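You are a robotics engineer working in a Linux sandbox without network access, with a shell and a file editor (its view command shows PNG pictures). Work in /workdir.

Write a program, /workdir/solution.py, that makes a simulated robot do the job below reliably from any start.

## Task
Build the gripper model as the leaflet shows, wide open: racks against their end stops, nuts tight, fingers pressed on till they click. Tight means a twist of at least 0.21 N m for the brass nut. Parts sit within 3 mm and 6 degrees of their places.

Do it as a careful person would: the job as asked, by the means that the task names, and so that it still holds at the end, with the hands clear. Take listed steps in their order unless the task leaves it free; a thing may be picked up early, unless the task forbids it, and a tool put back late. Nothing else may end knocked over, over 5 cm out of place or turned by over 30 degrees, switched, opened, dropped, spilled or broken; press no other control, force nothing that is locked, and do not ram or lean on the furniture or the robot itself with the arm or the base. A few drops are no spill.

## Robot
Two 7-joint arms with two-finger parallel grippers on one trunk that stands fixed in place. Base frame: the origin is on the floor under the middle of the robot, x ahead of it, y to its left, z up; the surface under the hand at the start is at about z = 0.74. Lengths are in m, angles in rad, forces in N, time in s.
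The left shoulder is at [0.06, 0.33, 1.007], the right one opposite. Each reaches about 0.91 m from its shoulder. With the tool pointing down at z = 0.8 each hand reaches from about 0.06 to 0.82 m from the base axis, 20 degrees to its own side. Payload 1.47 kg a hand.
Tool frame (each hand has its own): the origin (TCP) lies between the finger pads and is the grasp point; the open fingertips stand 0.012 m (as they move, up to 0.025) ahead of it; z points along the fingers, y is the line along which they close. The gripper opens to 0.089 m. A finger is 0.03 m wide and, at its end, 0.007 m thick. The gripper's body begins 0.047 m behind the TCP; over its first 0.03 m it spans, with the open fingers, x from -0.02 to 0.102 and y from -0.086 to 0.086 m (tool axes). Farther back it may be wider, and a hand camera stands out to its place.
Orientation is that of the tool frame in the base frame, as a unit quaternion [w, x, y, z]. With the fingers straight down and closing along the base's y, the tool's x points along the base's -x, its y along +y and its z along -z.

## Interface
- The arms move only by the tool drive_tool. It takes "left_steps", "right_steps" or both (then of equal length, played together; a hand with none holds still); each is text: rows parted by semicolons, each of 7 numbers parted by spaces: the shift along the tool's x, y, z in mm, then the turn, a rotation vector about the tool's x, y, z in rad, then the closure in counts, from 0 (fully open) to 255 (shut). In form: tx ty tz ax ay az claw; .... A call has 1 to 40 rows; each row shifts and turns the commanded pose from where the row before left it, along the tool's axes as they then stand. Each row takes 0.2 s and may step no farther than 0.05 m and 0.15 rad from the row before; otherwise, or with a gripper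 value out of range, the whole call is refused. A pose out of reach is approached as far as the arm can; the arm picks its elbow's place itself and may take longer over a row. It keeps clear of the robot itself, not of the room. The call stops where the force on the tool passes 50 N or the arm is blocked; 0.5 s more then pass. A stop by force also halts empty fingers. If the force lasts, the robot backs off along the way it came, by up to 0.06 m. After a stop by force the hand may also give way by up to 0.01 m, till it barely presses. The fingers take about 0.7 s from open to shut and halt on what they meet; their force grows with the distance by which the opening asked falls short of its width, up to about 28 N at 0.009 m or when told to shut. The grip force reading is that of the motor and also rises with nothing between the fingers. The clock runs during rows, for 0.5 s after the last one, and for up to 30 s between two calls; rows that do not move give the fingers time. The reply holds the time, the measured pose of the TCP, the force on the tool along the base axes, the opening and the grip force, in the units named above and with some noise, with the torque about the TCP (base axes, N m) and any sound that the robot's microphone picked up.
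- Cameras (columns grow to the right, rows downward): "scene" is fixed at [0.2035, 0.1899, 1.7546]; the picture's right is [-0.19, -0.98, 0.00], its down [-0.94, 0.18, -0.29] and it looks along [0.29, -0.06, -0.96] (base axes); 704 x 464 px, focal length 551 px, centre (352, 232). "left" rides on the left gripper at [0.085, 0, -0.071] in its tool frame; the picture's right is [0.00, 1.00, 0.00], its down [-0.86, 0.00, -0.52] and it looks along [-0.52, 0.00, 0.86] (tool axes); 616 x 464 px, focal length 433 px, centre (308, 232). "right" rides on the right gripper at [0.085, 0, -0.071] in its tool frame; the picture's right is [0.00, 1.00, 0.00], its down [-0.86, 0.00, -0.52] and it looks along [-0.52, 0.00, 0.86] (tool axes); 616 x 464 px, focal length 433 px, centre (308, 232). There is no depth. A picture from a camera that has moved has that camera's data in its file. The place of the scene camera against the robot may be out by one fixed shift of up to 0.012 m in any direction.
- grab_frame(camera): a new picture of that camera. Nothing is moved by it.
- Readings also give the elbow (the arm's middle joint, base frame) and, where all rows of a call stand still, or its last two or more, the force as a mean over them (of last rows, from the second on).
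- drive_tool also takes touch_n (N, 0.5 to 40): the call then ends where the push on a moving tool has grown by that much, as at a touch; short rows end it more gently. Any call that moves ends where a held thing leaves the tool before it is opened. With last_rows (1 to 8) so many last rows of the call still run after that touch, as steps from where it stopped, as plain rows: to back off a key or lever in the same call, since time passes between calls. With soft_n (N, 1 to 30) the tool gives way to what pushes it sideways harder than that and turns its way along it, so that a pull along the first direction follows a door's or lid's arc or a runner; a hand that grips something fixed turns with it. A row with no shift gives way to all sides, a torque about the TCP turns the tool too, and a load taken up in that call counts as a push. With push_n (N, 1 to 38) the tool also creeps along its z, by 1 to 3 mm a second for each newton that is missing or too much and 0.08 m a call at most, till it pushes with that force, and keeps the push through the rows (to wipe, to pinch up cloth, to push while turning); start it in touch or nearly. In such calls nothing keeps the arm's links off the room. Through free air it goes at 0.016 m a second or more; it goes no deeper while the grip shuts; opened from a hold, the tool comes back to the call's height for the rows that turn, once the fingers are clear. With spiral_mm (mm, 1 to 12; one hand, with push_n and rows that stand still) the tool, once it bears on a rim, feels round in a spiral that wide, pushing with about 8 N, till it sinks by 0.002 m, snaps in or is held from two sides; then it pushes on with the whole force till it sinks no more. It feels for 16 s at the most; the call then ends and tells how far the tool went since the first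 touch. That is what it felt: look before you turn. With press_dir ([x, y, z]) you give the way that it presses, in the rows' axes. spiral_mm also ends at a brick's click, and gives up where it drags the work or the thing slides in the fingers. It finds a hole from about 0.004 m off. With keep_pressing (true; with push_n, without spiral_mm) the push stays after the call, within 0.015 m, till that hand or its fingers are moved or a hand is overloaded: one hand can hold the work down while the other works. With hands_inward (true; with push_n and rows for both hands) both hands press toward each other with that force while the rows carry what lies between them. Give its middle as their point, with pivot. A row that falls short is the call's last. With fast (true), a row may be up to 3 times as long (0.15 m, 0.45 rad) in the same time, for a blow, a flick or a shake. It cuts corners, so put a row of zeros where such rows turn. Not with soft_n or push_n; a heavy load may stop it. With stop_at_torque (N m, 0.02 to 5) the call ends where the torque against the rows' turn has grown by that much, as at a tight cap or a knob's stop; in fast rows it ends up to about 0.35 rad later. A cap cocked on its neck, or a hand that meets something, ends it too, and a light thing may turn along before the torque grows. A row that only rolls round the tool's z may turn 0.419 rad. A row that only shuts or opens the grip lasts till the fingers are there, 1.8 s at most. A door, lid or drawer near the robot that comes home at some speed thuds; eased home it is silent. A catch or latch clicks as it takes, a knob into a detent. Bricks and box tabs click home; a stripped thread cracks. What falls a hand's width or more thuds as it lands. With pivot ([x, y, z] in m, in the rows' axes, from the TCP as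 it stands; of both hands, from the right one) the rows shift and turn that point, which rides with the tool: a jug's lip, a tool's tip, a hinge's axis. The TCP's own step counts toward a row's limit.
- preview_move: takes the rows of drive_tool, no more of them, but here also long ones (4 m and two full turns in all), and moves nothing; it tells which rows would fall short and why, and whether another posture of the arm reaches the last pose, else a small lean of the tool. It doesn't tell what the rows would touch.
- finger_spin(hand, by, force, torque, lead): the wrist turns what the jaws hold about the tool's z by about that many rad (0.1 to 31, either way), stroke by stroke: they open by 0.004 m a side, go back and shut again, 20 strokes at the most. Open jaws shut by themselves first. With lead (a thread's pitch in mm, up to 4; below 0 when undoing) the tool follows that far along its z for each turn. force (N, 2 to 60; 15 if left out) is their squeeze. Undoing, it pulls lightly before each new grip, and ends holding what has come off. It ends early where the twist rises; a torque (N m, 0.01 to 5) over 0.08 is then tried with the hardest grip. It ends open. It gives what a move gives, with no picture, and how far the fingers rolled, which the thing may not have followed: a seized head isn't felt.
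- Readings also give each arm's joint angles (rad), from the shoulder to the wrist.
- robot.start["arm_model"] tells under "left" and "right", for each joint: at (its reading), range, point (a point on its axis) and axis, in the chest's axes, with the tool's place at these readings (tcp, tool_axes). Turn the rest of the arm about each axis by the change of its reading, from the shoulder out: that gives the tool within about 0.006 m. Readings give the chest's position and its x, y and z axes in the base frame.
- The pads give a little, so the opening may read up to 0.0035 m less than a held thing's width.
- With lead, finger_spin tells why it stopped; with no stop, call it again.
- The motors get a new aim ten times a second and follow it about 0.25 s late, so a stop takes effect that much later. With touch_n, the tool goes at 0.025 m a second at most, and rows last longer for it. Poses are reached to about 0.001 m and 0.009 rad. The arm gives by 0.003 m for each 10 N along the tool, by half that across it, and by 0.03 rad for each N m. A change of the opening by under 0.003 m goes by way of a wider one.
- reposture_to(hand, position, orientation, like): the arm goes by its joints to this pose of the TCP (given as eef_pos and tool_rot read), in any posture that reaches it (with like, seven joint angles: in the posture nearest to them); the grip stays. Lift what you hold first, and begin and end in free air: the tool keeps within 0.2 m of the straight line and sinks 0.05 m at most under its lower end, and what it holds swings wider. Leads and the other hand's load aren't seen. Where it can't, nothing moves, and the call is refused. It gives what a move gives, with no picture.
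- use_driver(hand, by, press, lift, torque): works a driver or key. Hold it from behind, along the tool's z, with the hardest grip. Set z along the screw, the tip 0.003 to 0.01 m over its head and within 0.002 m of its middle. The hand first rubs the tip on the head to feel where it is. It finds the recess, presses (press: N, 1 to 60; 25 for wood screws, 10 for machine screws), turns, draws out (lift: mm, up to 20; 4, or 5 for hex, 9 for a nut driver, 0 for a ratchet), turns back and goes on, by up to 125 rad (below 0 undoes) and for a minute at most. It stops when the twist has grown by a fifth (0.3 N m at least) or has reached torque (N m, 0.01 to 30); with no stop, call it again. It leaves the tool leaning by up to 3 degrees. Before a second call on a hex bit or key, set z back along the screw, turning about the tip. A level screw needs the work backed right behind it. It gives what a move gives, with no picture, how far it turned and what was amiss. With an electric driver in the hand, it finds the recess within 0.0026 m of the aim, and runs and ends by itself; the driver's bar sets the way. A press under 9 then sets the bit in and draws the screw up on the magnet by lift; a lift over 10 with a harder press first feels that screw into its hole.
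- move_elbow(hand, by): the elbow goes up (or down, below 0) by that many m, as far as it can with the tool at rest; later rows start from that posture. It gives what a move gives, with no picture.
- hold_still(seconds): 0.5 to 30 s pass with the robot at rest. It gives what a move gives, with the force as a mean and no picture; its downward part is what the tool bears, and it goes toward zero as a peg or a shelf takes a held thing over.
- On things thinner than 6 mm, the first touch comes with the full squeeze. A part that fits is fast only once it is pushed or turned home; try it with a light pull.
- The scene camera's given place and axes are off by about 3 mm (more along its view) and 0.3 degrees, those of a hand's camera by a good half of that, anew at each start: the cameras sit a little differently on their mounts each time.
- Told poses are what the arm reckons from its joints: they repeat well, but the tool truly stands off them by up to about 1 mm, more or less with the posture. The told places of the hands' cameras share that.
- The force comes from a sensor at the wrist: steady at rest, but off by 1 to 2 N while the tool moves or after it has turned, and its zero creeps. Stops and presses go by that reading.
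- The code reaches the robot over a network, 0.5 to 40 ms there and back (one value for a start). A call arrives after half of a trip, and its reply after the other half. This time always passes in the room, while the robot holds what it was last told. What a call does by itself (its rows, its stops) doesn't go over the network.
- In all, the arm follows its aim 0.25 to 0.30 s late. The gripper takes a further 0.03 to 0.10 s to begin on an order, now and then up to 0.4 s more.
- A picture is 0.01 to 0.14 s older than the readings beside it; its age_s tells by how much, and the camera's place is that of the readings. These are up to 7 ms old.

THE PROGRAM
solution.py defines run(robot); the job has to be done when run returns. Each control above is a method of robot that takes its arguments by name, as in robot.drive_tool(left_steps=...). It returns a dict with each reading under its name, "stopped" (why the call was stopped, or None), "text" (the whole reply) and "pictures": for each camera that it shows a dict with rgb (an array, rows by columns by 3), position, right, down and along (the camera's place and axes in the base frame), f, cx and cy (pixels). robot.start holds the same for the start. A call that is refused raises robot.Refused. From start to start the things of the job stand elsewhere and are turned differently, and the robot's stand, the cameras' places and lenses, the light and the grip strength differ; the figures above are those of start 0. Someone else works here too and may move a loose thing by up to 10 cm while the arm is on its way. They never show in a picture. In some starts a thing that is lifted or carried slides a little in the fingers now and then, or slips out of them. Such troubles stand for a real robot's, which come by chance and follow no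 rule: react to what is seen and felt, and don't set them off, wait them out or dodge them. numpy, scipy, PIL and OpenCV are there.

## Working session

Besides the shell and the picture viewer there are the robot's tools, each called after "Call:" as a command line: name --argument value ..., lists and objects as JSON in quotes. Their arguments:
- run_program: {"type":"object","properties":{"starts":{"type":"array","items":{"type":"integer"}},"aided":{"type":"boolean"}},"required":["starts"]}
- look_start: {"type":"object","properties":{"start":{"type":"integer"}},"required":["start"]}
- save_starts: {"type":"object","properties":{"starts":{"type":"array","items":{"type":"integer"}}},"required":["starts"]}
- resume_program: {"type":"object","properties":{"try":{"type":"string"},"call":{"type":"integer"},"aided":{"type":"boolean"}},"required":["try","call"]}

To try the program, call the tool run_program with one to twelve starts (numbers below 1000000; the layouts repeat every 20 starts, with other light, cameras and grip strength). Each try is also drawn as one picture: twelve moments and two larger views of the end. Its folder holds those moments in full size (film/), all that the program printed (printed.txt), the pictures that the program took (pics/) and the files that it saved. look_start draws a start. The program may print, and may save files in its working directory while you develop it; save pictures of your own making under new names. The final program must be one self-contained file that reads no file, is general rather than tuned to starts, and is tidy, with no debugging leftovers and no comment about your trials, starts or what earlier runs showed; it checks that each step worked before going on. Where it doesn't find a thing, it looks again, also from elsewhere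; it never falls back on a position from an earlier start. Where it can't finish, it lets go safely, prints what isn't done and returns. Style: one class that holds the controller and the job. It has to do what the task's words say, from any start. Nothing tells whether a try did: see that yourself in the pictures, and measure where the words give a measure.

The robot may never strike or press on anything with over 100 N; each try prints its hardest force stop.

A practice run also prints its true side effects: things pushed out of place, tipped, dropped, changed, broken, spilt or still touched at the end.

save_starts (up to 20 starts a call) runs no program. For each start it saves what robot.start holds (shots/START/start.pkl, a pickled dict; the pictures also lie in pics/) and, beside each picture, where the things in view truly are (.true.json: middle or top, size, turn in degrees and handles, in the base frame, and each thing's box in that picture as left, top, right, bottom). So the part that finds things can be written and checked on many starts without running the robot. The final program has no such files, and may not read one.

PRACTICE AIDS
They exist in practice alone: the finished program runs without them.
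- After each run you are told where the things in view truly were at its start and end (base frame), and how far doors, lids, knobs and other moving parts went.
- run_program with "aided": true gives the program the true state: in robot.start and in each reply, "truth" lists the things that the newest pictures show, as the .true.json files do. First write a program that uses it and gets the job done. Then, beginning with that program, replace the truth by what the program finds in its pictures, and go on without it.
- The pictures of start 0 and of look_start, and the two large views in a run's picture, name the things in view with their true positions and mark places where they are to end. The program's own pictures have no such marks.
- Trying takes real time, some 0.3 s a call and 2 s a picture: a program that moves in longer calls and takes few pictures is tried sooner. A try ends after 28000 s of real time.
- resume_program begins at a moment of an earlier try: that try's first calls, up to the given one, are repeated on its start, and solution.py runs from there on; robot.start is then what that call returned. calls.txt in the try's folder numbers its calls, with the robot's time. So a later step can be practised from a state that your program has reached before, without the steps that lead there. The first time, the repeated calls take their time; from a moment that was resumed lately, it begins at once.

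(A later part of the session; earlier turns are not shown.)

```bash
cd /workdir && cat src/50_find.py src/60_plan.py
```

```text
    # --------------------------------------------------------------- recognition

    @staticmethod
    def rise(values, low, high):
        return np.clip((values - low) / (high - low), 0, 1)

    @staticmethod
    def tones(rgb):
        """Lightness, warmth and greenness of each pixel, as logarithms."""
        red, green, blue = cv2.split(np.log(cv2.GaussianBlur(rgb.astype(np.float32), (0, 0), 0.9) + 6))
        return cv2.merge([(red + green + blue) / 3, red - blue, green - (red + blue) / 2])

    def sample(self, view, image, points):
        """An image's values at the points; not a number outside it."""
        pixels = self.project(view, points).astype(np.float32)
        return cv2.remap(image, pixels, None, cv2.INTER_NEAREST, borderValue=(np.nan,) * 3)

    def ray(self, view, pixels):
        local = np.concatenate([(pixels - view.centre) / view.focal, np.ones_like(pixels[..., :1])], -1)
        return self.unit(local @ view.pose[:3, :3].T)

    def on_level(self, view, pixels, z):
        """Where the rays through pixels meet a level plane."""
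        rays, eye = self.ray(view, np.asarray(pixels, float)), view.pose[:3, 3]
        return eye + rays * (z - eye[2]) / np.minimum(rays[..., 2:], -0.05)

    def silhouette(self, view, solids, pose, margin=0, corner=0, shape=None):
        """The mask of placed solids, in the picture or in a window of it."""
        mask = np.zeros(view.rgb.shape[:2] if shape is None else shape, np.uint8)
        pixels = np.round((self.project(view, self.apply(pose, np.vstack(solids))) - corner) * 8)
        pixels = np.clip(pixels, -1e5, 1e5).astype(np.int32)
        for points in np.split(pixels, np.cumsum([len(solid) for solid in solids])[:-1]):
            outline = cv2.convexHull(points)
            cv2.fillConvexPoly(mask, outline, 1, shift=3)
            if margin:
                cv2.polylines(mask, [outline], True, 1, 2 * margin, shift=3)
        return mask

    def colour(self, view):
        """Adds maps of the kit's colours to a view, judged against the board as this camera sees it."""
        tones = self.tones(view.rgb)
        if view.camera not in self.board_tone:
            grid = self.apply(self.board, [list(product(range(-140, 141, 10), range(-310, 311, 10), [0]))])
            seen = self.sample(view, tones, grid)[0]
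            seen = seen[np.abs(seen[:, 0] - np.nanpercentile(seen[:, 0], 65)) < 0.25]
            self.board_tone[view.camera] = np.median(seen, 0)
        light, warm, green = cv2.split(tones - self.board_tone[view.camera])
        ground = (np.abs(light) < 0.4) & (np.abs(green) < 0.04) & (np.abs(np.abs(warm - 0.3) - 0.3) < 0.1)
        light = light - (np.median(light[ground]) if ground.any() else 0)
        rise = self.rise
        neutral = rise(warm, 0.47, 0.37) * rise(warm, -0.15, -0.05)
        strong = rise(warm, 0.76, 0.95)
        yellow = rise(green / np.maximum(warm, 0.5), 0.15, 0.22)
        view.maps = {
            "pale": neutral * np.maximum(rise(light, 0.13, 0.25), rise(green, -0.025, -0.05) * rise(light, -0.4, -0.2)),
            "dark": rise(3 * np.clip(warm, 0, 0.14) - light, 0.55, 0.9) * neutral * rise(green, 0.12, 0.06),
            "blue": rise(warm, -0.18, -0.33),
            "orange": strong * (1 - 0.8 * yellow),
            "brass": strong * (0.2 + 0.8 * yellow)}
        view.maps["any"] = np.max([*view.maps.values(), strong, rise(green, 0.08, 0.14)], 0)
        self.blank(view, view.of_fingers, view.maps)
        return view

    @staticmethod
    def blank(view, mask, colours):
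        for colour in colours:
            view.maps[colour][mask > 0] = UNDECIDED

    def open_table(self, points):
        """Which points of the table's level lie on it, near the board and not behind the leaflet."""
        x, y, _ = np.moveaxis(self.apply(np.linalg.inv(self.board), points), -1, 0)
        free = (x > self.front_edge) & (x < 300) & (np.abs(y) < 500)
        if self.leaflet is not None:
            x, y, _ = np.moveaxis(self.apply(np.linalg.inv(self.leaflet), points), -1, 0)
            free &= (x < -2) | (np.abs(y) > 215 + 0.3 * x)
        return free

    def confine(self, view):
        """Leaves undecided in a view's maps what lies off the open table."""
        high, wide = view.rgb.shape[:2]
        pixels = np.dstack(np.meshgrid(np.arange(0.5, wide, 2), np.arange(0.5, high, 2)))
        outside = ~self.open_table(self.on_level(view, pixels, TABLE_Z))
        self.blank(view, cv2.resize(outside.astype(np.uint8), (wide, high)), view.maps)
        return view

    def explain(self, views, kind, pose):
        """Takes a known thing out of the views' maps."""
        for view in views:
            self.blank(view, self.silhouette(view, self.models[kind].solids, pose, 3), (COLOUR[kind], "any"))

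    @staticmethod
    def plan_points(z):
        x, y = np.meshgrid(np.arange(*PLAN_X, CELL), np.arange(*PLAN_Y, CELL), indexing="ij")
        return np.dstack([x, y, np.full_like(x, z)]).astype(float)

    def from_above(self, views, images, z):
        """Merges images of the views into one plan of a level, undecided where none shows it."""
        points = self.plan_points(z)
        layers = np.array([self.sample(view, np.where(view.of_fingers, np.nan, image).astype(np.float32), points)
                           for view, image in zip(views, images)])
        return ((np.nansum(layers, 0) + 0.01 * UNDECIDED) / (np.isfinite(layers).sum(0) + 0.01)).astype(np.float32)

    def find_slab(self, plan, z, inner, outer, yaws):
        """The pose at which a rectangle stands out most from a rim round it in a plan, and by how much."""
        reach = int(np.hypot(*np.abs(outer).reshape(2, 2).max(1)) / CELL)
        padded = cv2.copyMakeBorder(plan, *[reach] * 4, cv2.BORDER_CONSTANT, value=UNDECIDED)
        cells = np.dstack(np.mgrid[-reach:reach + 1, -reach:reach + 1]) * CELL
        found = []
        for yaw in yaws:
            x, y = np.moveaxis(cells @ self.rot(z=yaw)[:2, :2], -1, 0)
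            inside, around = ((x0 < x) & (x < x1) & (y0 < y) & (y < y1) for x0, x1, y0, y1 in (inner, outer))
            rim = around & ~inside
            kernel = (inside / inside.sum() - rim / rim.sum()).astype(np.float32)
            _, best, _, (column, row) = cv2.minMaxLoc(cv2.matchTemplate(padded, kernel, cv2.TM_CCORR))
            found.append((best, self.pose((PLAN_X[0] + CELL * row, PLAN_Y[0] + CELL * column, z), self.rot(z=yaw))))
        return max(found, key=lambda one: one[0])

    def wood(self, views, z):
        """A plan of where the warm wood of the table shows."""
        images = []
        for view in views:
            warm = self.tones(view.rgb)[..., 1]
            middle = np.percentile(warm, (15, 90)).mean()
            images.append(self.rise(warm, middle - 0.1, middle + 0.1))
        return self.from_above(views, images, z)

    def find_board(self, views):
        contrast, pose = self.find_slab(1 - self.wood(views, BOARD_Z), BOARD_Z, (-150, 150, -320, 320),
                                        (-170, 170, -340, 340), range(-15, 16, 3))
        pose, score = self.fit(self.models["board"], pose, views, (8, 8, 0.001, 0.001, 0.001, 3))
        self.say("board", self.desc(pose), round(contrast, 2), round(score, 2))  # dbg
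        return pose if contrast > 0.5 else None

    def find_surroundings(self, views):
        """Finds the table's front edge and the foot of the leaflet."""
        x, y, _ = np.moveaxis(self.apply(np.linalg.inv(self.board), self.plan_points(TABLE_Z)), -1, 0)
        wood = self.wood(views, TABLE_Z)
        self.front_edge = next((edge for edge in range(-160, -300, -CELL)
                                if wood[(np.abs(x - edge + 4) < 2) & (np.abs(y) < 320)].mean() < 0.4), -300)
        pale = self.from_above(views, [view.maps["pale"] for view in views], TABLE_Z) * (x > 100)
        contrast, pose = self.find_slab(pale, TABLE_Z, (0, 12, -210, 210), (-10, 12, -240, 240), range(-30, 31, 2))
        self.leaflet = pose if contrast > 0.3 else None
        self.say("edge", self.front_edge, "leaflet", self.desc(pose), round(contrast, 2))  # dbg

    def find_housing(self, views):
        level = BOARD_Z + 46
        dark = self.from_above(views, [view.maps["dark"] for view in views], level - 20)
        contrast, pose = self.find_slab(dark, level, (-80, 80, -62, 62), (-105, 105, -87, 87), range(0, 180, 6))
        pose, score = self.fit(self.assembly(), pose, views, (8, 8, 0.001, 0.001, 0.001, 6), reaches=(12, 10, 8, 6, 4, 3, 2))
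        self.say("housing", self.desc(pose), round(contrast, 2), round(score, 2))  # dbg
        return pose if contrast > 0.25 else None

    def find_clutter(self, views):
        """Blocks for the unknown things beside the board."""
        points = self.plan_points(TABLE_Z + 7)
        beside = (np.abs(self.apply(np.linalg.inv(self.board), points)[..., :2]) > (154, 324)).any(-1)
        mask = (self.from_above(views, [view.maps["any"] for view in views], TABLE_Z + 7) > 0.6) & beside
        mask = cv2.morphologyEx(mask.astype(np.uint8), cv2.MORPH_OPEN, np.ones((4, 4), np.uint8))
        count, labels = cv2.connectedComponents(mask)
        clutter = []
        for label in range(1, count):
            cells = points[labels == label]
            outline = cells[ConvexHull(cells[:, :2]).vertices]
            height = np.clip(0.4 * CELL * np.sqrt(len(cells)), 14, 50)
            clutter.append(self.model([np.vstack([outline - 7 * UP, outline + (height - 7) * UP])], gap=5))
        return clutter

    def match_outline(self, kind, pose, view, reach):
        """Slides a silhouette over its colour's map; returns the best contrast and the pixel of its middle there."""
        model, values = self.models[kind], view.maps[COLOUR[kind]]
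        pixels = self.project(view, self.apply(pose, np.vstack([model.middle, model.corners])))
        low, high = pixels.min(0).astype(int) - 6, pixels.max(0).astype(int) + 7
        if (high - low).max() > 600:
            return 0.0, pixels[0]
        shift = np.float32([[1, 0, reach - low[0]], [0, 1, reach - low[1]]])
        window = cv2.warpAffine(values, shift, high - low + 2 * reach, flags=cv2.INTER_NEAREST, borderValue=UNDECIDED)
        inside = self.silhouette(view, model.solids, pose, corner=low, shape=(high - low)[::-1])
        rim = cv2.dilate(inside, np.ones((9, 9), np.uint8)) - inside
        kernel = (inside / inside.sum() - rim / rim.sum()).astype(np.float32)
        _, best, _, at = cv2.minMaxLoc(cv2.matchTemplate(window, kernel, cv2.TM_CCORR))
        return best, pixels[0] + at - reach

    def propose(self, kind, axes, spot, radius, views):
        """Where near a spot a part so turned suits its colour best in the views, and how well."""
        model = self.models[kind]
        pose = self.lying(model, axes, spot, spot[2])
        middle = self.apply(pose, model.middle)
        normal, right, contrast = np.diag([1e-4, 1e-4, 0.01]), np.zeros(3), 0
        for view in views:
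            eye = view.pose[:3, 3] - middle
            best, pixel = self.match_outline(kind, pose, view, int(radius * view.focal / np.linalg.norm(eye)))
            ray = self.ray(view, pixel)
            across = best ** 2 * (np.eye(3) - np.outer(ray, ray))
            normal, right, contrast = normal + across, right + across @ eye, contrast + best
        return contrast, self.pose(np.linalg.solve(normal, right)) @ pose

    def judge(self, kind, pose, views, slack, cover, reaches=(8, 6, 4, 3, 2, 2)):
        """Fits a part from a guess; the score counts its edges and its colour alike."""
        pose, edges = self.fit(self.models[kind], pose, views, slack, cover=cover, reaches=reaches)
        contrasts = sorted(self.match_outline(kind, pose, view, 1)[0] for view in views)
        return Record(kind=kind, pose=pose, score=(edges + np.mean(contrasts[-2:])) / 2, views=views)

    def tippings(self, kind, spot):
        """The turns by which a part at a spot may be tipped over the board's edge."""
        model, local = self.models[kind], self.apply(np.linalg.inv(self.board), spot)[:2]
        near = np.abs(np.abs(local) - (150, 320)) < np.max(model.high - model.low) / 2 + 6
        edges = [np.cross(UP, self.board[:3, axis]) * np.sign(local[axis]) for axis in np.nonzero(near)[0]]
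        return [self.rot(*edge * angle) for edge in edges for angle in (20, 40, 58)]

    def recognise(self, kind, spot, radius, searched, views, cover, tries):
        """The best fit of a kind of part near a spot; it is laid flat on its floor unless that suits it worse."""
        model, best = self.models[kind], Record(score=0)
        for turns in ([np.eye(3)], self.tippings(kind, spot)):
            options = [max((self.propose(kind, turn @ axes, spot, radius, searched) for axes in rest),
                           key=lambda option: option[0]) for turn in turns for rest in model.attitudes]
            for _, pose in sorted(options, key=lambda option: -option[0])[:tries]:
                seeing = [view for view in views if len(self.visible(model, pose, view)) > 12]
                if seeing:
                    part = self.judge(kind, pose, seeing, (8, 8, 6, 8, 8, 10), cover)
                    best = max(best, part, key=lambda one: one.score)
            if best.score > (0.6 if model.size > 60 else 0.9):
                break
        if not best.score:
            return best
        axes = best.pose[:3, :3]
        axes = self.swing(max((axes @ rest[2] for rest in model.rests), key=lambda up: up[2]), UP) @ axes
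        floor = self.floor_at(self.apply(best.pose, model.weight_at))
        flat = self.judge(kind, self.lying(model, axes, self.centre(best), floor), best.views,
                          (4, 4, 0.3, 0.05, 0.05, 5), cover, (6, 4, 3, 2, 2))
        return flat if flat.score > best.score - 0.05 else best

    def blobs(self, view, colour):
        """Yields the spot, the radius and the area of each unexplained patch of a colour."""
        mask = cv2.morphologyEx((view.maps[colour] > 0.5).astype(np.uint8), cv2.MORPH_OPEN, np.ones((3, 3), np.uint8))
        for x, y, wide, high, pixels in cv2.connectedComponentsWithStats(mask)[2][1:]:
            spot = self.floor_under(view, np.array([x + wide / 2, y + high / 2]))
            scale = np.linalg.norm(view.pose[:3, 3] - spot) / view.focal
            yield spot, max(wide, high) * scale / 2, pixels * scale ** 2

    def floor_under(self, view, pixel):
        """The point on the housing, the board or the table over which a small thing seen at a pixel lies."""
        for level in (self.housing[2, 3], BOARD_Z):
            floor = self.floor_at(self.on_level(view, pixel, level + 8))
            if floor >= level:
                break
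        return self.on_level(view, pixel, floor + 8) - 8 * UP

    def cover(self, but=None):
        """The solids of the kit that may hide something."""
        kit = [(self.models[part.kind], part.pose) for part in self.loose if part is not but]
        return [planes for model, pose in kit + [(self.assembly(), self.housing)]
                for planes in self.placed(model.planes, pose)]

    def spot_parts(self, views, wanted):
        """Looks through wide views for the wanted kinds of part and adds them to the loose ones."""
        wanted, cover = list(wanted), self.cover()
        for least in (0.62, 0.25):
            candidates = []
            for view, colour in product(views, dict.fromkeys(COLOUR[kind] for kind in wanted)):
                for (spot, radius, area), kind in product(self.blobs(view, colour), dict.fromkeys(wanted)):
                    _, width, length = np.sort(self.models[kind].high - self.models[kind].low)
                    tried = [other.score for other in candidates if other.kind == kind and self.apart(other, spot) < 10]
                    if COLOUR[kind] == colour and 0.22 < area / (width * length) < 6 \
                            and len(tried) < 2 and max(tried, default=0) < 0.65:
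                        reach = min(max(radius - width / 2, 0) + 10, 70)
                        part = self.recognise(kind, spot, reach, [view], views, cover, 2)
                        if part.score:
                            doubts = sum(self.overlap(part, other) for other in self.decoys if other.kind == kind)
                            part.score += 0.12 * (kind == "pinion") - 0.15 * min(doubts, 2)
                            candidates.append(part)
            for part in sorted(candidates, key=lambda part: -part.score):
                if part.score > least and part.kind in wanted and not any(self.overlap(part, other) for other in self.loose):
                    wanted.remove(part.kind)
                    self.loose.append(part)
                    self.explain(views, part.kind, part.pose)
        return wanted

    def centre(self, part):
        return self.apply(part.pose, self.models[part.kind].middle)

    def apart(self, part, point):
        return np.linalg.norm((self.centre(part) - point)[:2])

    def overlap(self, part, other):
        """Whether a good share of a part, seen from above, lies on another."""
        points, outline = (self.apply(one.pose, self.models[one.kind].points)[:, :2] for one in (part, other))
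        return np.mean(np.linalg.norm(points[::4, None] - outline[::2], axis=2).min(1) < 6) > 0.4
    # ------------------------------------------------------------------ planning

    def things(self, but=None):
        """The models and poses of all that is known to stand on the table."""
        things = [("board", self.board), ("leaflet", self.leaflet), ("housing", self.housing)]
        things += [(part.kind, part.pose) for part in self.loose if part is not but]
        things += [(step.kind, self.housing @ step.seat) for step in self.built]
        return [(self.models[kind], pose) for kind, pose in things if pose is not None] \
            + [(model, np.eye(4)) for model in self.clutter]

    def clearance(self, body, pose, things, enough=6.0):
        """The gap between a body and the table with its things, as far as it is under what is enough."""
        least = min(enough, self.apply(pose, body.corners)[:, 2].min() - TABLE_Z)
        for model, at in things:
            relative = np.linalg.inv(at) @ pose
            for first, second, between in ((body, model, relative), (model, body, np.linalg.inv(relative))):
                corners = self.apply(between, first.corners)
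                if least < 0 or (corners.min(0) > second.high + least).any() \
                        or (corners.max(0) < second.low - least).any():
                    break
                points = self.apply(between, first.points)
                points = points[((points > second.low - least) & (points < second.high + least)).all(1)]
                if len(points):
                    least = min(least, *(self.distance(points, planes).min() for planes in second.planes))
        return least

    def grip_clearance(self, grip, pose, play, things):
        """The gap round a hand at a part's pose, both holding it and opened by the play."""
        tool = pose @ grip.pose
        gap = self.clearance(self.hand_model(grip.width + play), tool, things)
        return min(gap, self.clearance(self.hand_model(grip.width), tool, things)) if gap > 0 else gap

    def floor_at(self, point):
        """The height of the housing, the board or the table under a point."""
        if (np.abs(self.apply(np.linalg.inv(self.housing), point)[:2]) < (70, 54)).all():
            return self.housing[2, 3]
        return BOARD_Z if (np.abs(self.apply(np.linalg.inv(self.board), point)[:2]) < (150, 320)).all() else TABLE_Z

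    def lying(self, model, axes, spot, floor):
        """The pose of a part that rests on a floor with its middle over a spot."""
        middle = axes @ model.middle
        return self.pose((*(spot[:2] - middle[:2]), floor - (model.corners @ axes[2]).min()), axes)

    def usable(self, model, axes):
        """Which of a part's grips keep the hand over the level of the part's lowest point."""
        poses = np.array([grip.pose for grip in model.grips])
        widths = np.array([grip.width for grip in model.grips])
        ups = axes[2] @ poses[:, :3]
        lowest = np.zeros(len(poses))
        for width in set(widths):
            corners = np.vstack([self.hand_model(width + play).corners for play in (0, 12)])
            lowest[widths == width] = (ups[widths == width, :3] @ corners.T).min(1)
        return (lowest + ups[:, 3] > (model.corners @ axes[2]).min() + 1) & (ups[:, 2] < -0.4)

    def turns_to_upright(self, model):
        """For each rest of a part, its usable grips and the number of regrips that stand the part upright."""
        usable = [self.usable(model, axes) for axes in model.rests]
        turns = [0 if self.lean(model, axes) < 5 else 9 for axes in model.rests]
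        for _, first, second in product(range(3), range(len(turns)), range(len(turns))):
            if (usable[first] & usable[second]).any():
                turns[first] = min(turns[first], turns[second] + 1)
        return sorted(zip(turns, model.rests, usable), key=lambda rest: rest[0])

    def lean(self, model, axes):
        """How far a part is from upright."""
        return min(self.angle(axes[:3, :3] @ symmetry[:3, 2], UP) for symmetry in model.symmetries)

    def picks(self, hand, part, grips):
        """Yields those grips with which the hand gets round the part, the best first."""
        things = self.things(but=part)
        itself = [(self.models[part.kind], part.pose)]
        grips = sorted(grips, key=lambda grip: grip.cost + self.strain(hand, part.pose @ grip.pose))
        for play, margin in ((16, 2.5), (9, 0.9)):
            found = 0
            for grip in grips[:250]:
                tool = part.pose @ grip.pose
                wide = self.hand_model(grip.width + play)
                if self.clearance(wide, tool, itself) > 0.9 and self.grip_clearance(grip, part.pose, play, things) > 0.9 \
                        and all(self.clearance(wide, tool @ self.pose((0, 0, -back)), things + itself) > margin
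                                for back in (3, 20, 45)):
                    yield Record(hand=hand, part=part, grip=grip, play=play, tool=tool)
                    found += 1
                    if found == 12:
                        break

    def with_route(self, pick, pose):
        """Completes a plan with the part's goal, if the arm can get from the pick to there."""
        place = pose @ pick.grip.pose
        lift = self.raised(pick.tool, 100)
        stations = [lift, pick.tool, lift, self.raised(place, 70), place]
        if self.reaches(pick.hand, stations):
            return Record(**vars(pick), goal=pose)
        return None

    def plan_direct(self, hand, part, step):
        """A pick from which the part can go straight to its seat."""
        model, things = self.models[part.kind], self.things(but=part)
        grips = [grip for grip in model.grips if (grip.centred or part.kind != "nut")
                 and self.lean(model, -grip.pose[:3, :3].T) < 1 and (part.pose @ grip.pose)[2, 2] < -0.55]
        previews = 0
        for pick in self.picks(hand, part, grips):
            seats = [self.housing @ step.seat @ symmetry for symmetry in model.symmetries]
            seats = [seat for seat in seats if (seat @ pick.grip.pose)[2, 2] < -0.9]
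            for seat in sorted(seats, key=lambda seat: self.strain(hand, seat @ pick.grip.pose))[:6]:
                if self.grip_clearance(pick.grip, seat, RELEASE, things) > 0.9:
                    previews += 1
                    plan = self.with_route(pick, seat)
                    if plan or previews == 12:
                        return plan
                    break
        return None

    def free_spots(self, hand, part):
        """Places on the board with room round them, near the part and in easy reach of the hand."""
        spots = self.apply(self.board, [(x, y, 0) for x in range(-90, 91, 15) for y in range(-260, 261, 20)])
        points = np.vstack([self.apply(pose, model.points[::3]) for model, pose in self.things(but=part)])
        points = points[points[:, 2] > BOARD_Z + 2]
        room = np.array([np.linalg.norm(points[:, :2] - spot[:2], axis=1).min() for spot in spots])
        cost = (np.linalg.norm(spots - part.pose[:3, 3], axis=1) / 12 - np.minimum(room, 90)
                + np.linalg.norm(spots[:, :2] - (430, 230 * SIDE[hand]), axis=1) / 8)
        chosen = []
        for spot in spots[np.argsort(cost)]:
            if all(np.linalg.norm(spot - other) > 55 for other in chosen):
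                chosen.append(spot)
        return chosen[:5]

    def set_downs(self, hand, part, grip, axes, spots):
        """Yields poses on free spots in which the hand can leave a part, the easiest first."""
        model, things = self.models[part.kind], self.things(but=part)
        others = things[1:]
        for spot in spots:
            poses = [self.lying(model, self.rot(z=yaw) @ axes, spot, BOARD_Z) for yaw in range(0, 360, 20)]
            for pose in sorted(poses, key=lambda pose: self.strain(hand, pose @ grip.pose))[:9]:
                if self.clearance(model, self.raised(pose, 4), others, 14) >= 14 \
                        and self.clearance(self.hand_model(grip.width + 14), self.raised(pose @ grip.pose, 6), others) >= 6:
                    yield pose
                    break

    def plan_regrip(self, hand, part):
        """A pick and a free spot that bring the part nearer to standing upright in the open."""
        model, spots = self.models[part.kind], self.free_spots(hand, part)
        here = self.usable(model, part.pose[:3, :3])
        previews = 0
        for _, axes, usable in self.turns_to_upright(model):
            grips = [grip for grip, good in zip(model.grips, here & usable) if good]
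            for pick in islice(self.picks(hand, part, grips), 8):
                for pose in islice(self.set_downs(hand, part, pick.grip, axes, spots), 2):
                    previews += 1
                    plan = self.with_route(pick, pose)
                    if plan or previews == 30:
                        return plan
        return None

    def route(self, hand, goal):
        """Stations that take the hand, and what it holds, over everything to a pose."""
        things = self.things()
        bodies = [(self.hand_model(self.width(hand)), np.eye(4))]
        if self.held and self.held.hand == hand:
            bodies.append((self.models[self.held.part.kind], np.linalg.inv(self.held.pose)))
        top = max([840.0] + [self.apply(pose, model.corners)[:, 2].max() + 12 for model, pose in things
                             if model is not self.models["leaflet"]])
        for extra in (0, 30, 70, 120, 180):
            stations = []
            for pose in (self.tool[hand], goal):
                lowest = min(self.apply(pose @ at, body.corners)[:, 2].min() for body, at in bodies)
                stations.append(self.raised(pose, max(0, top + extra - lowest)))
            poses = self.path(hand, stations, 70)
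            poses = poses[len(self.path(hand, stations[:1], 70)) - 1:]
            if all(self.clearance(body, pose @ at, things, 10) >= 10 for pose in poses for body, at in bodies):
                break
        return stations + [goal]

    def travel(self, hand, goal):
        self.move(hand, *self.route(hand, goal))

    def park(self, hand):
        """Puts a hand out of the way."""
        pose = self.pose((300, 470 * SIDE[hand], 1060), self.pointing(150 * SIDE[hand]))
        if self.offset(self.tool[hand], pose)[0] > 20:
            self.travel(hand, pose)
```

```bash
cd /workdir && cat src/65_look.py src/70_handle.py src/80_job.py
```

```text
    # ------------------------------------------------------------------- looking

    def look_at(self, hand, point, heading, pitch, distance):
        """A view of a point, if the hand has room there and can reach."""
        self.park(OTHER[hand])
        pose = self.view_pose(point, heading, pitch, distance)
        if self.clearance(self.hand_model(FULL_OPEN), pose, self.things(), 18) < 18 or not self.reaches(hand, [pose]):
            return None
        self.travel(hand, pose)
        if self.claw[hand] and not self.held:
            self.set_opening(hand, FULL_OPEN)
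        return self.look(hand)

    def look_from(self, hand, point, cover, suits):
        """The easiest near view of a point from a direction that suits."""
        def effort(option):
            pose = self.view_pose(point, *option)
            turn = np.linalg.norm(self.rotvec(pose[:3, :3].T @ self.tool[hand][:3, :3]))
            return self.strain(hand, pose) + abs(option[1] - 8) / 25 + option[2] / 100 + turn / 8

        for option in sorted(product(range(0, 360, 20), (-8, 8, 20, PLUMB_VIEW), (190, 260)), key=effort):
            eye = self.apply(self.view_pose(point, *option), CAMERA_AT)
            if suits(self.unit(eye - point)) and not self.hidden(point[None], eye, cover, 0.5)[0]:
                view = self.look_at(hand, point, *option)
                if view:
                    return view
        return None

    def close_views(self, hand, point, cover):
        """Two near views of a point from different sides."""
        first = self.look_from(hand, point, cover, lambda way: True)
        second = first and self.look_from(
            hand, point, cover, lambda way: self.angle(way, first.pose[:3, 3] - point) > 30)
        if not second:
            raise RuntimeError(f"the {hand} hand cannot get a close look")
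        return [first, second]

    def survey(self, shift):
        """Wide views of the board and the table round it."""
        views = []
        for hand, (x, y, pitch) in product(HANDS, ((-125, 110, 15), (-125, 320, 15), (70, 320, 36), (70, 110, 36))):
            point = self.apply(self.board, np.add((x, y * SIDE[hand], 0), (*shift, 0)))
            views.append(self.look_at(hand, point, 180, pitch, 390))
        return [self.colour(view) for view in views if view]

    def set_up(self):
        """Finds the board, the housing and the parts, and calibrates the cameras."""
        for shift in SURVEY_SHIFTS:
            views = [self.look_at(hand, np.array([470 + 2 * shift[0], 50 + 190 * SIDE[hand] + 2 * shift[1], BOARD_Z]),
                                  180, PLUMB_VIEW, 480) for hand in HANDS[::-1]]
            self.board = self.find_board([view for view in views if view])
            if self.board is None:
                continue
            views = [self.colour(view) for view in views if view] + self.survey(shift)
            self.find_surroundings(views)
            self.housing = self.find_housing([self.confine(view) for view in views])
            if self.housing is not None:
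                break
        else:
            raise RuntimeError("the board with the housing was not found")
        for hand in HANDS[::-1]:
            around = [self.look_at(hand, self.housing[:3, 3] + 10 * UP, SIDE[hand] * heading, pitch, distance)
                      for heading, pitch, distance in CALIBRATION_VIEWS]
            self.calibrate(hand, [view for view in around if view])
        for view in views:
            self.remount(view)
        self.board, _ = self.fit(self.models["board"], self.board, views, (4, 4, 0.01, 0.001, 0.001, 1))
        self.take_stock(views)

    def take_stock(self, views):
        """Finds all parts that are still to be fitted, and whatever else lies about."""
        self.loose = []
        self.explain(views, "housing", self.housing)
        for step in self.built:
            self.explain(views, step.kind, self.housing @ step.seat)
        missing = self.spot_parts(views, [step.kind for step in self.to_do])
        self.clutter = self.find_clutter(views)
        self.say("stock", [(p.kind, round(float(p.score), 2)) for p in self.loose], "missing", missing)  # dbg

    def search_again(self):
        """Looks over the whole table anew, each time from a little elsewhere."""
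        self.searches += 1
        views = [self.confine(view) for view in self.survey(SURVEY_SHIFTS[self.searches % len(SURVEY_SHIFTS)])]
        self.refind_housing(views)
        self.take_stock(views)

    def refind_housing(self, views):
        """Keeps the housing's pose unless wide views show it elsewhere."""
        found = self.find_housing(views)
        if found is not None:
            found = min(found, found @ self.turned(z=180), key=lambda pose: self.offset(pose, self.housing)[1])
            if max(self.offset(found, self.housing)) > 4:
                self.housing = found

    def inspect(self, hand, part, least):
        """Takes a close look at a loose part and tells whether it is there."""
        middle, cover = self.centre(part), self.cover(but=part)
        views = [self.colour(view) for view in self.close_views(hand, middle, cover)]
        self.explain(views, "housing", self.housing)
        spot = np.r_[middle[:2], self.floor_at(middle)]
        found = self.recognise(part.kind, spot, 20, views, views, cover, 8)
        self.say("inspect", hand, part.kind, round(found.score, 2), found.score and self.desc(found.pose))  # dbg
        if found.score < least:
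            return False
        vars(part).update(vars(found))
        if part.kind == "pad":
            self.find_slot(hand, part, cover)
        return True

    def slot_shade(self, pose, views):
        """How dark the middle of a pad's underside is against its rim, if a view shows that face."""
        grid = np.array(list(product(np.arange(-5.5, 5.6, 0.5), np.arange(-9.5, 9.6, 0.5), [0])))
        middle, rim = (np.abs(grid[:, :2]) < (2.2, 5.5)).all(1), (np.abs(grid[:, :2]) > (4, 8.2)).any(1)
        view = min(views, key=lambda view: self.angle(-pose[:3, 2], view.pose[:3, 3] - pose[:3, 3]))
        if self.angle(-pose[:3, 2], view.pose[:3, 3] - pose[:3, 3]) > 66:
            return None
        grey = self.sample(view, view.rgb.mean(2, dtype=np.float32), self.apply(pose, grid[None]))[0]
        return (np.nanmean(grey[middle]) + 2) / (np.nanmean(grey[rim]) + 2)

    def find_slot(self, hand, part, cover):
        """Looks at a pad's narrow faces until it is clear which of them has the slot."""
        middle = self.pose(self.models["pad"].middle)
        options = [part.pose @ middle @ self.turned(x=90 * k) @ np.linalg.inv(middle) for k in range(4)]
        for k, pose in enumerate(options):
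            shade = self.slot_shade(pose, part.views)
            if shade is None and pose[2, 2] < 0.5 and k < 3:
                view = self.look_from(hand, pose[:3, 3], cover, lambda way: self.angle(way, -pose[:3, 2]) < 60)
                part.views += [view] * bool(view)
            shades = [self.slot_shade(option, part.views) or SLOT_SHADE for option in options]
            if min(shades) < SLOT_SHADE:
                break
        self.say("slot", np.round(shades, 2), len(part.views))  # dbg
        part.pose = options[np.argmin(shades)]

    def still_there(self, part, view):
        """Refines a loose part's pose with one more view, unless that shows it gone."""
        model, cover = self.models[part.kind], self.cover(but=part)
        lying_flat = max((part.pose[:3, :3] @ rest[2])[2] for rest in model.rests) > 0.9995
        slack = (2, 2, 0.1, 0.02, 0.02, 3) if lying_flat else (2, 2, 2, 2, 2, 3)
        part.pose, _ = self.fit(model, part.pose, part.views + [view], slack, cover=cover, reaches=(4, 3, 2, 2))
        pose, score = self.fit(model, part.pose, [view], slack, cover=cover, reaches=(5, 3, 2))
        self.say("pre", np.round(self.offset(pose, part.pose), 1), round(score, 2))  # dbg
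        return score > 0.25

    def track_housing(self, views):
        """Follows the housing, with what is built on it, in near views; tells whether they show it there."""
        pose, score = self.fit(self.assembly(), self.housing, views, (4, 4, 0.5, 0.02, 0.02, 3),
                               reaches=(12, 9, 6, 4, 3, 2, 2))
        self.say("track", (pose - self.housing)[:3, 3] @ views[-1].tool[:3, :3], self.desc(pose), round(score, 2))  # dbg
        if score > 0.25:
            self.housing = pose
        return score > 0.25

    def measure(self, step, views):
        """Where a part sits on the housing, at its seat's height, and how well the views bear that out."""
        cover = [planes for other in self.built if other is not step
                 for planes in self.placed(self.models[other.kind].planes, self.housing @ other.seat)]
        cover += self.placed(self.models["housing"].planes, self.housing)
        pose, score = self.fit(self.models[step.kind], self.housing @ step.seat, views, (1.5, 1, 0.02, 0.02, 0.02, 8),
                               self.housing, cover, (9, 6, 4, 3, 2, 2))
        self.say("measure", step.kind, self.desc(np.linalg.inv(self.housing) @ pose), round(score, 2))  # dbg
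        return np.linalg.inv(self.housing) @ pose, score

    # ------------------------------------------------------------------ handling

    def pick(self, plan):
        """Takes a part, after a last look at it from just above."""
        hand, part, grip = plan.hand, plan.part, plan.grip
        self.set_opening(hand, grip.width + plan.play)
        self.travel(hand, plan.tool @ self.pose((0, 0, -45)))
        if not self.still_there(part, self.look(hand)):
            raise RuntimeError(f"the {part.kind} has moved")
        tool = part.pose @ grip.pose @ self.pose((0, -self.jaw_offset(hand), 0))
        if self.feel(hand, tool, 5, pace=5) and self.offset(self.tool[hand], tool)[0] > 2.5:
            raise RuntimeError(f"the fingers met something on their way to the {part.kind}")
        self.set_opening(hand, 0)
        self.say("gripped", round(self.width(hand), 1), "of", grip.width, "off", (np.linalg.inv(tool) @ self.tool[hand])[:3, 3], self.force(hand))  # dbg
        if not -2.5 < self.width(hand) - grip.width < 1.6:
            self.let_go(hand, grip.width + plan.play)
            raise RuntimeError(f"the fingers did not close well on the {part.kind}")
        missed = np.linalg.inv(tool) @ self.tool[hand]
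        self.loose.remove(part)
        self.held = Record(hand=hand, part=part, width=grip.width, planned=grip.pose,
                           pose=grip.pose @ self.pose((missed[0, 3], -self.jaw_offset(hand), missed[2, 3])))
        self.move(hand, self.raised(self.tool[hand], 20), pace=10)

    def jaw_offset(self, hand):
        """Where along the tool's y the camera has seen the middle of the jaws."""
        return np.median(self.jaw_offsets[hand] or [0])

    def holds(self):
        return self.width(self.held.hand) > self.held.width - 3

    def let_go(self, hand, opening):
        """Opens the fingers and draws them back."""
        self.set_opening(hand, opening)
        self.held = None
        self.move(hand, self.tool[hand] @ self.pose((0, 0, -35)), pace=8)

    def look_past(self):
        """Takes a view with the hand that holds a part, and finds how the part sits in the fingers now."""
        held = self.held
        if not self.holds():
            raise RuntimeError(f"the {held.part.kind} slipped out")
        view, model = self.look(held.hand), self.models[held.part.kind]
        tool = view.tool
        guess = tool @ np.linalg.inv(held.pose)
        pose, score = self.fit(model, guess, [view], (1.5, 1, 0.04, 0.05, 0.1, 0.3), tool, reaches=(6, 4, 3, 2, 2))
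        slid, better = self.fit(model, guess, [view], (5, 1, 5, 0.05, 8, 0.3), tool, reaches=(16, 12, 8, 6, 4, 3, 2, 2))
        self.say("hold", (pose - guess)[:3, 3] @ tool[:3, :3], round(score, 2), "free", (slid - guess)[:3, 3] @ tool[:3, :3], np.degrees(self.rotvec(slid @ np.linalg.inv(guess))) @ tool[:3, :3], round(better, 2))  # dbg
        if better > score + 0.15:
            pose = slid
        held.pose = np.linalg.inv(pose) @ tool
        if held.part.kind != "pad" and score > 0.45:
            self.jaw_offsets[held.hand].append((np.linalg.inv(held.pose) @ held.planned)[1, 3])
        view.fingers += self.placed(model.planes, pose)
        return view

    def set_down(self, pose):
        """Leaves the held part standing at a pose on the board."""
        held = self.held
        hand = held.hand
        self.travel(hand, self.raised(pose @ held.pose, 22))
        self.look_past()
        self.move(hand, self.raised(pose @ held.pose, 7), pace=10)
        self.feel(hand, self.raised(pose @ held.pose, -4), 2.5, pace=1.2)
        self.say("set down", (self.tool[hand] - pose @ held.pose)[:3, 3], self.force(hand))  # dbg
        held.part.pose = pose
        self.loose.append(held.part)
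        self.let_go(hand, held.width + 14)

    def hover(self, step, symmetry, heights):
        """Brings the held part just over its seat by sight and returns the tool's pose at the seat."""
        held, views = self.held, []
        hand, rise = held.hand, step.entry - step.seat[2, 3]

        def over(height):
            return self.housing @ self.raised(step.seat @ symmetry, rise + height) @ held.pose

        for height in heights:
            if height > 20:
                self.travel(hand, over(height))
            else:
                self.move(hand, over(height), pace=15)
            views.append(self.look_past())
            if not self.track_housing(views):
                raise RuntimeError("the housing is not where it was")
            if step.carrier:
                seat, score = self.measure(step.carrier, views)
                if score > 0.35:
                    step.carrier.seat = seat
                step.seat = step.carrier.seat @ step.on_carrier
        self.move(hand, over(6), over(3), pace=3, within=0.5)
        return over(-rise)

    def above(self, hand, goal):
        return self.tool[hand][2, 3] - goal[2, 3]

    def sink(self, hand, goal, force):
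        """Lowers the tool toward a pose, and a little beyond, until it meets a force; tells what height is left."""
        start = self.raised(goal, self.above(hand, goal) - 1)
        self.drive(hand, self.path(hand, [start, self.raised(goal, -2 - 0.35 * force)], 2.5), touch_n=force)
        self.say("sink", force, (self.tool[hand] - goal)[:3, 3], self.force(hand), self.reading[hand + "_torque"], self.sounds())  # dbg
        return self.above(hand, goal)

    def here(self, hand, goal):
        """A goal moved sideways to where the tool is."""
        return self.raised(self.tool[hand], -self.above(hand, goal))

    def insert(self, step, symmetry):
        """Lowers the held part onto its seat, looking again and then feeling for the way where it catches."""
        hand, rise = self.held.hand, step.entry - step.seat[2, 3]
        for attempt in range(3):
            goal = self.hover(step, symmetry, (9,) if attempt else (36, 9))
            left = self.sink(hand, goal, 4 if step.kind == "nut" else 8)
            if step.kind == "nut":
                if left < rise + 3:
                    return goal
            elif left > SEATED and (attempt or left < rise - 3):
                stop = self.stay(hand, 3, push_n=9, spiral_mm=1.5 + attempt)
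                self.say("spiral", (self.tool[hand] - goal)[:3, 3], stop)  # dbg
                left = self.sink(hand, self.here(hand, goal), 8)
            if not self.holds():
                raise RuntimeError(f"the {step.kind} slipped out")
            if left < SEATED:
                return self.here(hand, goal)
            self.move(hand, self.raised(self.here(hand, goal), rise + 4), pace=4)
        raise RuntimeError(f"the {step.kind} does not go onto its seat")

    def screw_on(self, hand, goal):
        """Spins a nut that stands on its stud down and tightens it."""
        self.held = None
        for _ in range(4):
            stop = self.take(self.robot.finger_spin(hand=hand, by=31, lead=PITCH, torque=TIGHT))
            self.say("spin", (self.tool[hand] - goal)[:3, 3], self.force(hand), self.sounds())  # dbg
            if stop:
                break
        return "torque asked for" in str(stop) and self.above(hand, goal) < 4.5

    def click_on(self, hand, goal):
        """Presses a finger down until it is heard to click."""
        for force in (24, 32, 38):
            if self.clicked:
                break
            self.sink(hand, goal, force)
        return self.clicked

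    def push_to_stop(self, hand, step):
        """Slides the rack under the held part outward against its end stop."""
        outward = -(self.housing @ step.seat)[:3, 0]
        start = self.tool[hand]
        self.feel(hand, self.pose(3.5 * outward + 0.6 * UP) @ start, 3, pace=0.7)
        self.say("pushed", (self.tool[hand] - start)[:3, 3] @ outward, self.force(hand) @ outward, self.sounds())  # dbg

    def sounds(self):  # dbg
        return [line[:300] for line in self.reading["text"].split("\n") if not line.startswith(("left", "right", "chest", "time_s")) and "as was asked" not in line]  # dbg

    # ----------------------------------------------------------------------- job

    def steps(self):
        """The leaflet's steps: a part, its seat on the housing, and the height at which it first meets something."""
        steps = []
        for kind, count, at, yaw, entry in (
                ("ring", 1, (0, 0, 0), 0, 22.5), ("pinion", 1, (0, 0, 8), -2.6, 22.5),
                ("bar", 2, (0, STUD_Y, 0), 0, 32.2), ("rack", 2, (-52.9, 0.2, 0), 0, 16),
                ("cover", 1, (0, 0, 16), 90, 32.2), ("nut", 2, (0, STUD_Y, 24), 0, 32.2),
                ("finger", 2, (-43.1, 0, 26), 0, 35.6), ("pad", 2, (-28.1, 0, 60), 0, 76)):
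            carriers = [step for step in steps if step.kind == {"finger": "rack", "pad": "finger"}.get(kind)]
            for k in range(count):
                seat = self.turned(z=180 * k) @ self.pose(at, self.rot(z=yaw))
                steps.append(Record(kind=kind, seat=seat, place=seat, entry=entry, carrier=carriers and carriers[k],
                                    on_carrier=self.pose((11, 0, 26) if kind == "finger" else (15, 0, 34))))
        return steps

    def find(self, kind, attempt):
        """A loose part of a kind, seen from close by, and the hands in the order in which to try them."""
        for least in (0.5, 0.45, 0.4, 0.35):
            for part in [part for part in self.loose if part.kind == kind][:1]:
                hands = HANDS if (self.centre(part)[1] > self.board[1, 3] / 2) != (attempt % 3 == 2) else HANDS[::-1]
                if self.inspect(hands[0], part, least):
                    return part, hands
                self.decoys.append(part)
            self.search_again()
        raise LookupError(f"no {kind} was found")

    def take_for(self, step, attempt):
        """Picks up a part so that it can go to its seat, after setting it down otherwise where that is needed."""
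        for _ in range(4):
            part, hands = self.find(step.kind, attempt)
            for hand in hands:
                self.park(OTHER[hand])
                plan = self.plan_direct(hand, part, step)
                if plan:
                    self.say("direct", hand, self.apply(plan.grip.pose, [0, 0, self.fingertip(plan.grip.width)]), plan.grip.width, plan.play, "lean", round(self.angle(plan.tool[:3, 2], -UP)))  # dbg
                    self.pick(plan)
                    return np.linalg.inv(self.housing @ step.seat) @ plan.goal
                plan = self.plan_regrip(hand, part)
                if plan:
                    self.say("regrip", hand, self.apply(plan.grip.pose, [0, 0, self.fingertip(plan.grip.width)]), plan.grip.width, plan.play, "lean", round(self.angle(plan.tool[:3, 2], -UP)), "to", self.desc(plan.goal))  # dbg
                    self.pick(plan)
                    self.set_down(plan.goal)
                    self.loose.sort(key=lambda other: other is not part)
                    break
            else:
                break
        raise RuntimeError(f"there is no good grip on the {step.kind}")

    def fit_part(self, step, attempt):
        """Does one step of the leaflet and checks it."""
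        symmetry = self.take_for(step, attempt)
        hand, width = self.held.hand, self.held.width
        self.clicked = False
        goal = self.insert(step, symmetry)
        fast = True
        if step.kind == "nut":
            fast = self.screw_on(hand, goal)
        if step.kind == "finger":
            fast = self.click_on(hand, goal)
        if step.kind in ("rack", "pad"):
            self.push_to_stop(hand, step)
        self.let_go(hand, width + RELEASE)
        views = [self.look(hand)]
        self.track_housing(views)
        seat, score = self.measure(step, views)
        self.say("DONE", step.kind, fast)  # dbg
        if step.kind in ("rack", "finger", "pad"):
            step.seat = seat
        elif step.kind in ("pinion", "nut"):
            step.seat = self.pose(step.seat[:3, 3], seat[:3, :3])

    def recover(self):
        """Frees the hands after a mishap and finds everything again."""
        for hand in HANDS:
            if self.tool[hand][2, 3] < 900:
                self.move(hand, self.tool[hand] @ self.pose((0, 0, -45)), pace=8)
        held = self.held
        if held and self.holds():
            model = self.models[held.part.kind]
            axes = (self.tool[held.hand] @ np.linalg.inv(held.pose))[:3, :3]
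            rest = max(model.rests, key=lambda rest: (axes @ rest[2])[2])
            for pose in self.set_downs(held.hand, held.part, held, rest, self.free_spots(held.hand, held.part)):
                if self.reaches(held.hand, [self.raised(pose @ held.pose, 70), pose @ held.pose]):
                    self.set_down(pose)
                    break
        self.held = None
        self.search_again()

    def build(self):
        self.set_up()
        while self.to_do:
            for attempt in range(6):
                try:
                    if attempt:
                        self.recover()
                    self.fit_part(self.to_do[0], attempt)
                    break
                except (RuntimeError, self.robot.Refused) as trouble:
                    print(f"Trying again: {trouble}.")
            else:
                raise LookupError(f"the {self.to_do[0].kind} could not be fitted")
            self.built.append(self.to_do.pop(0))
        for hand in HANDS:
            self.park(hand)
```

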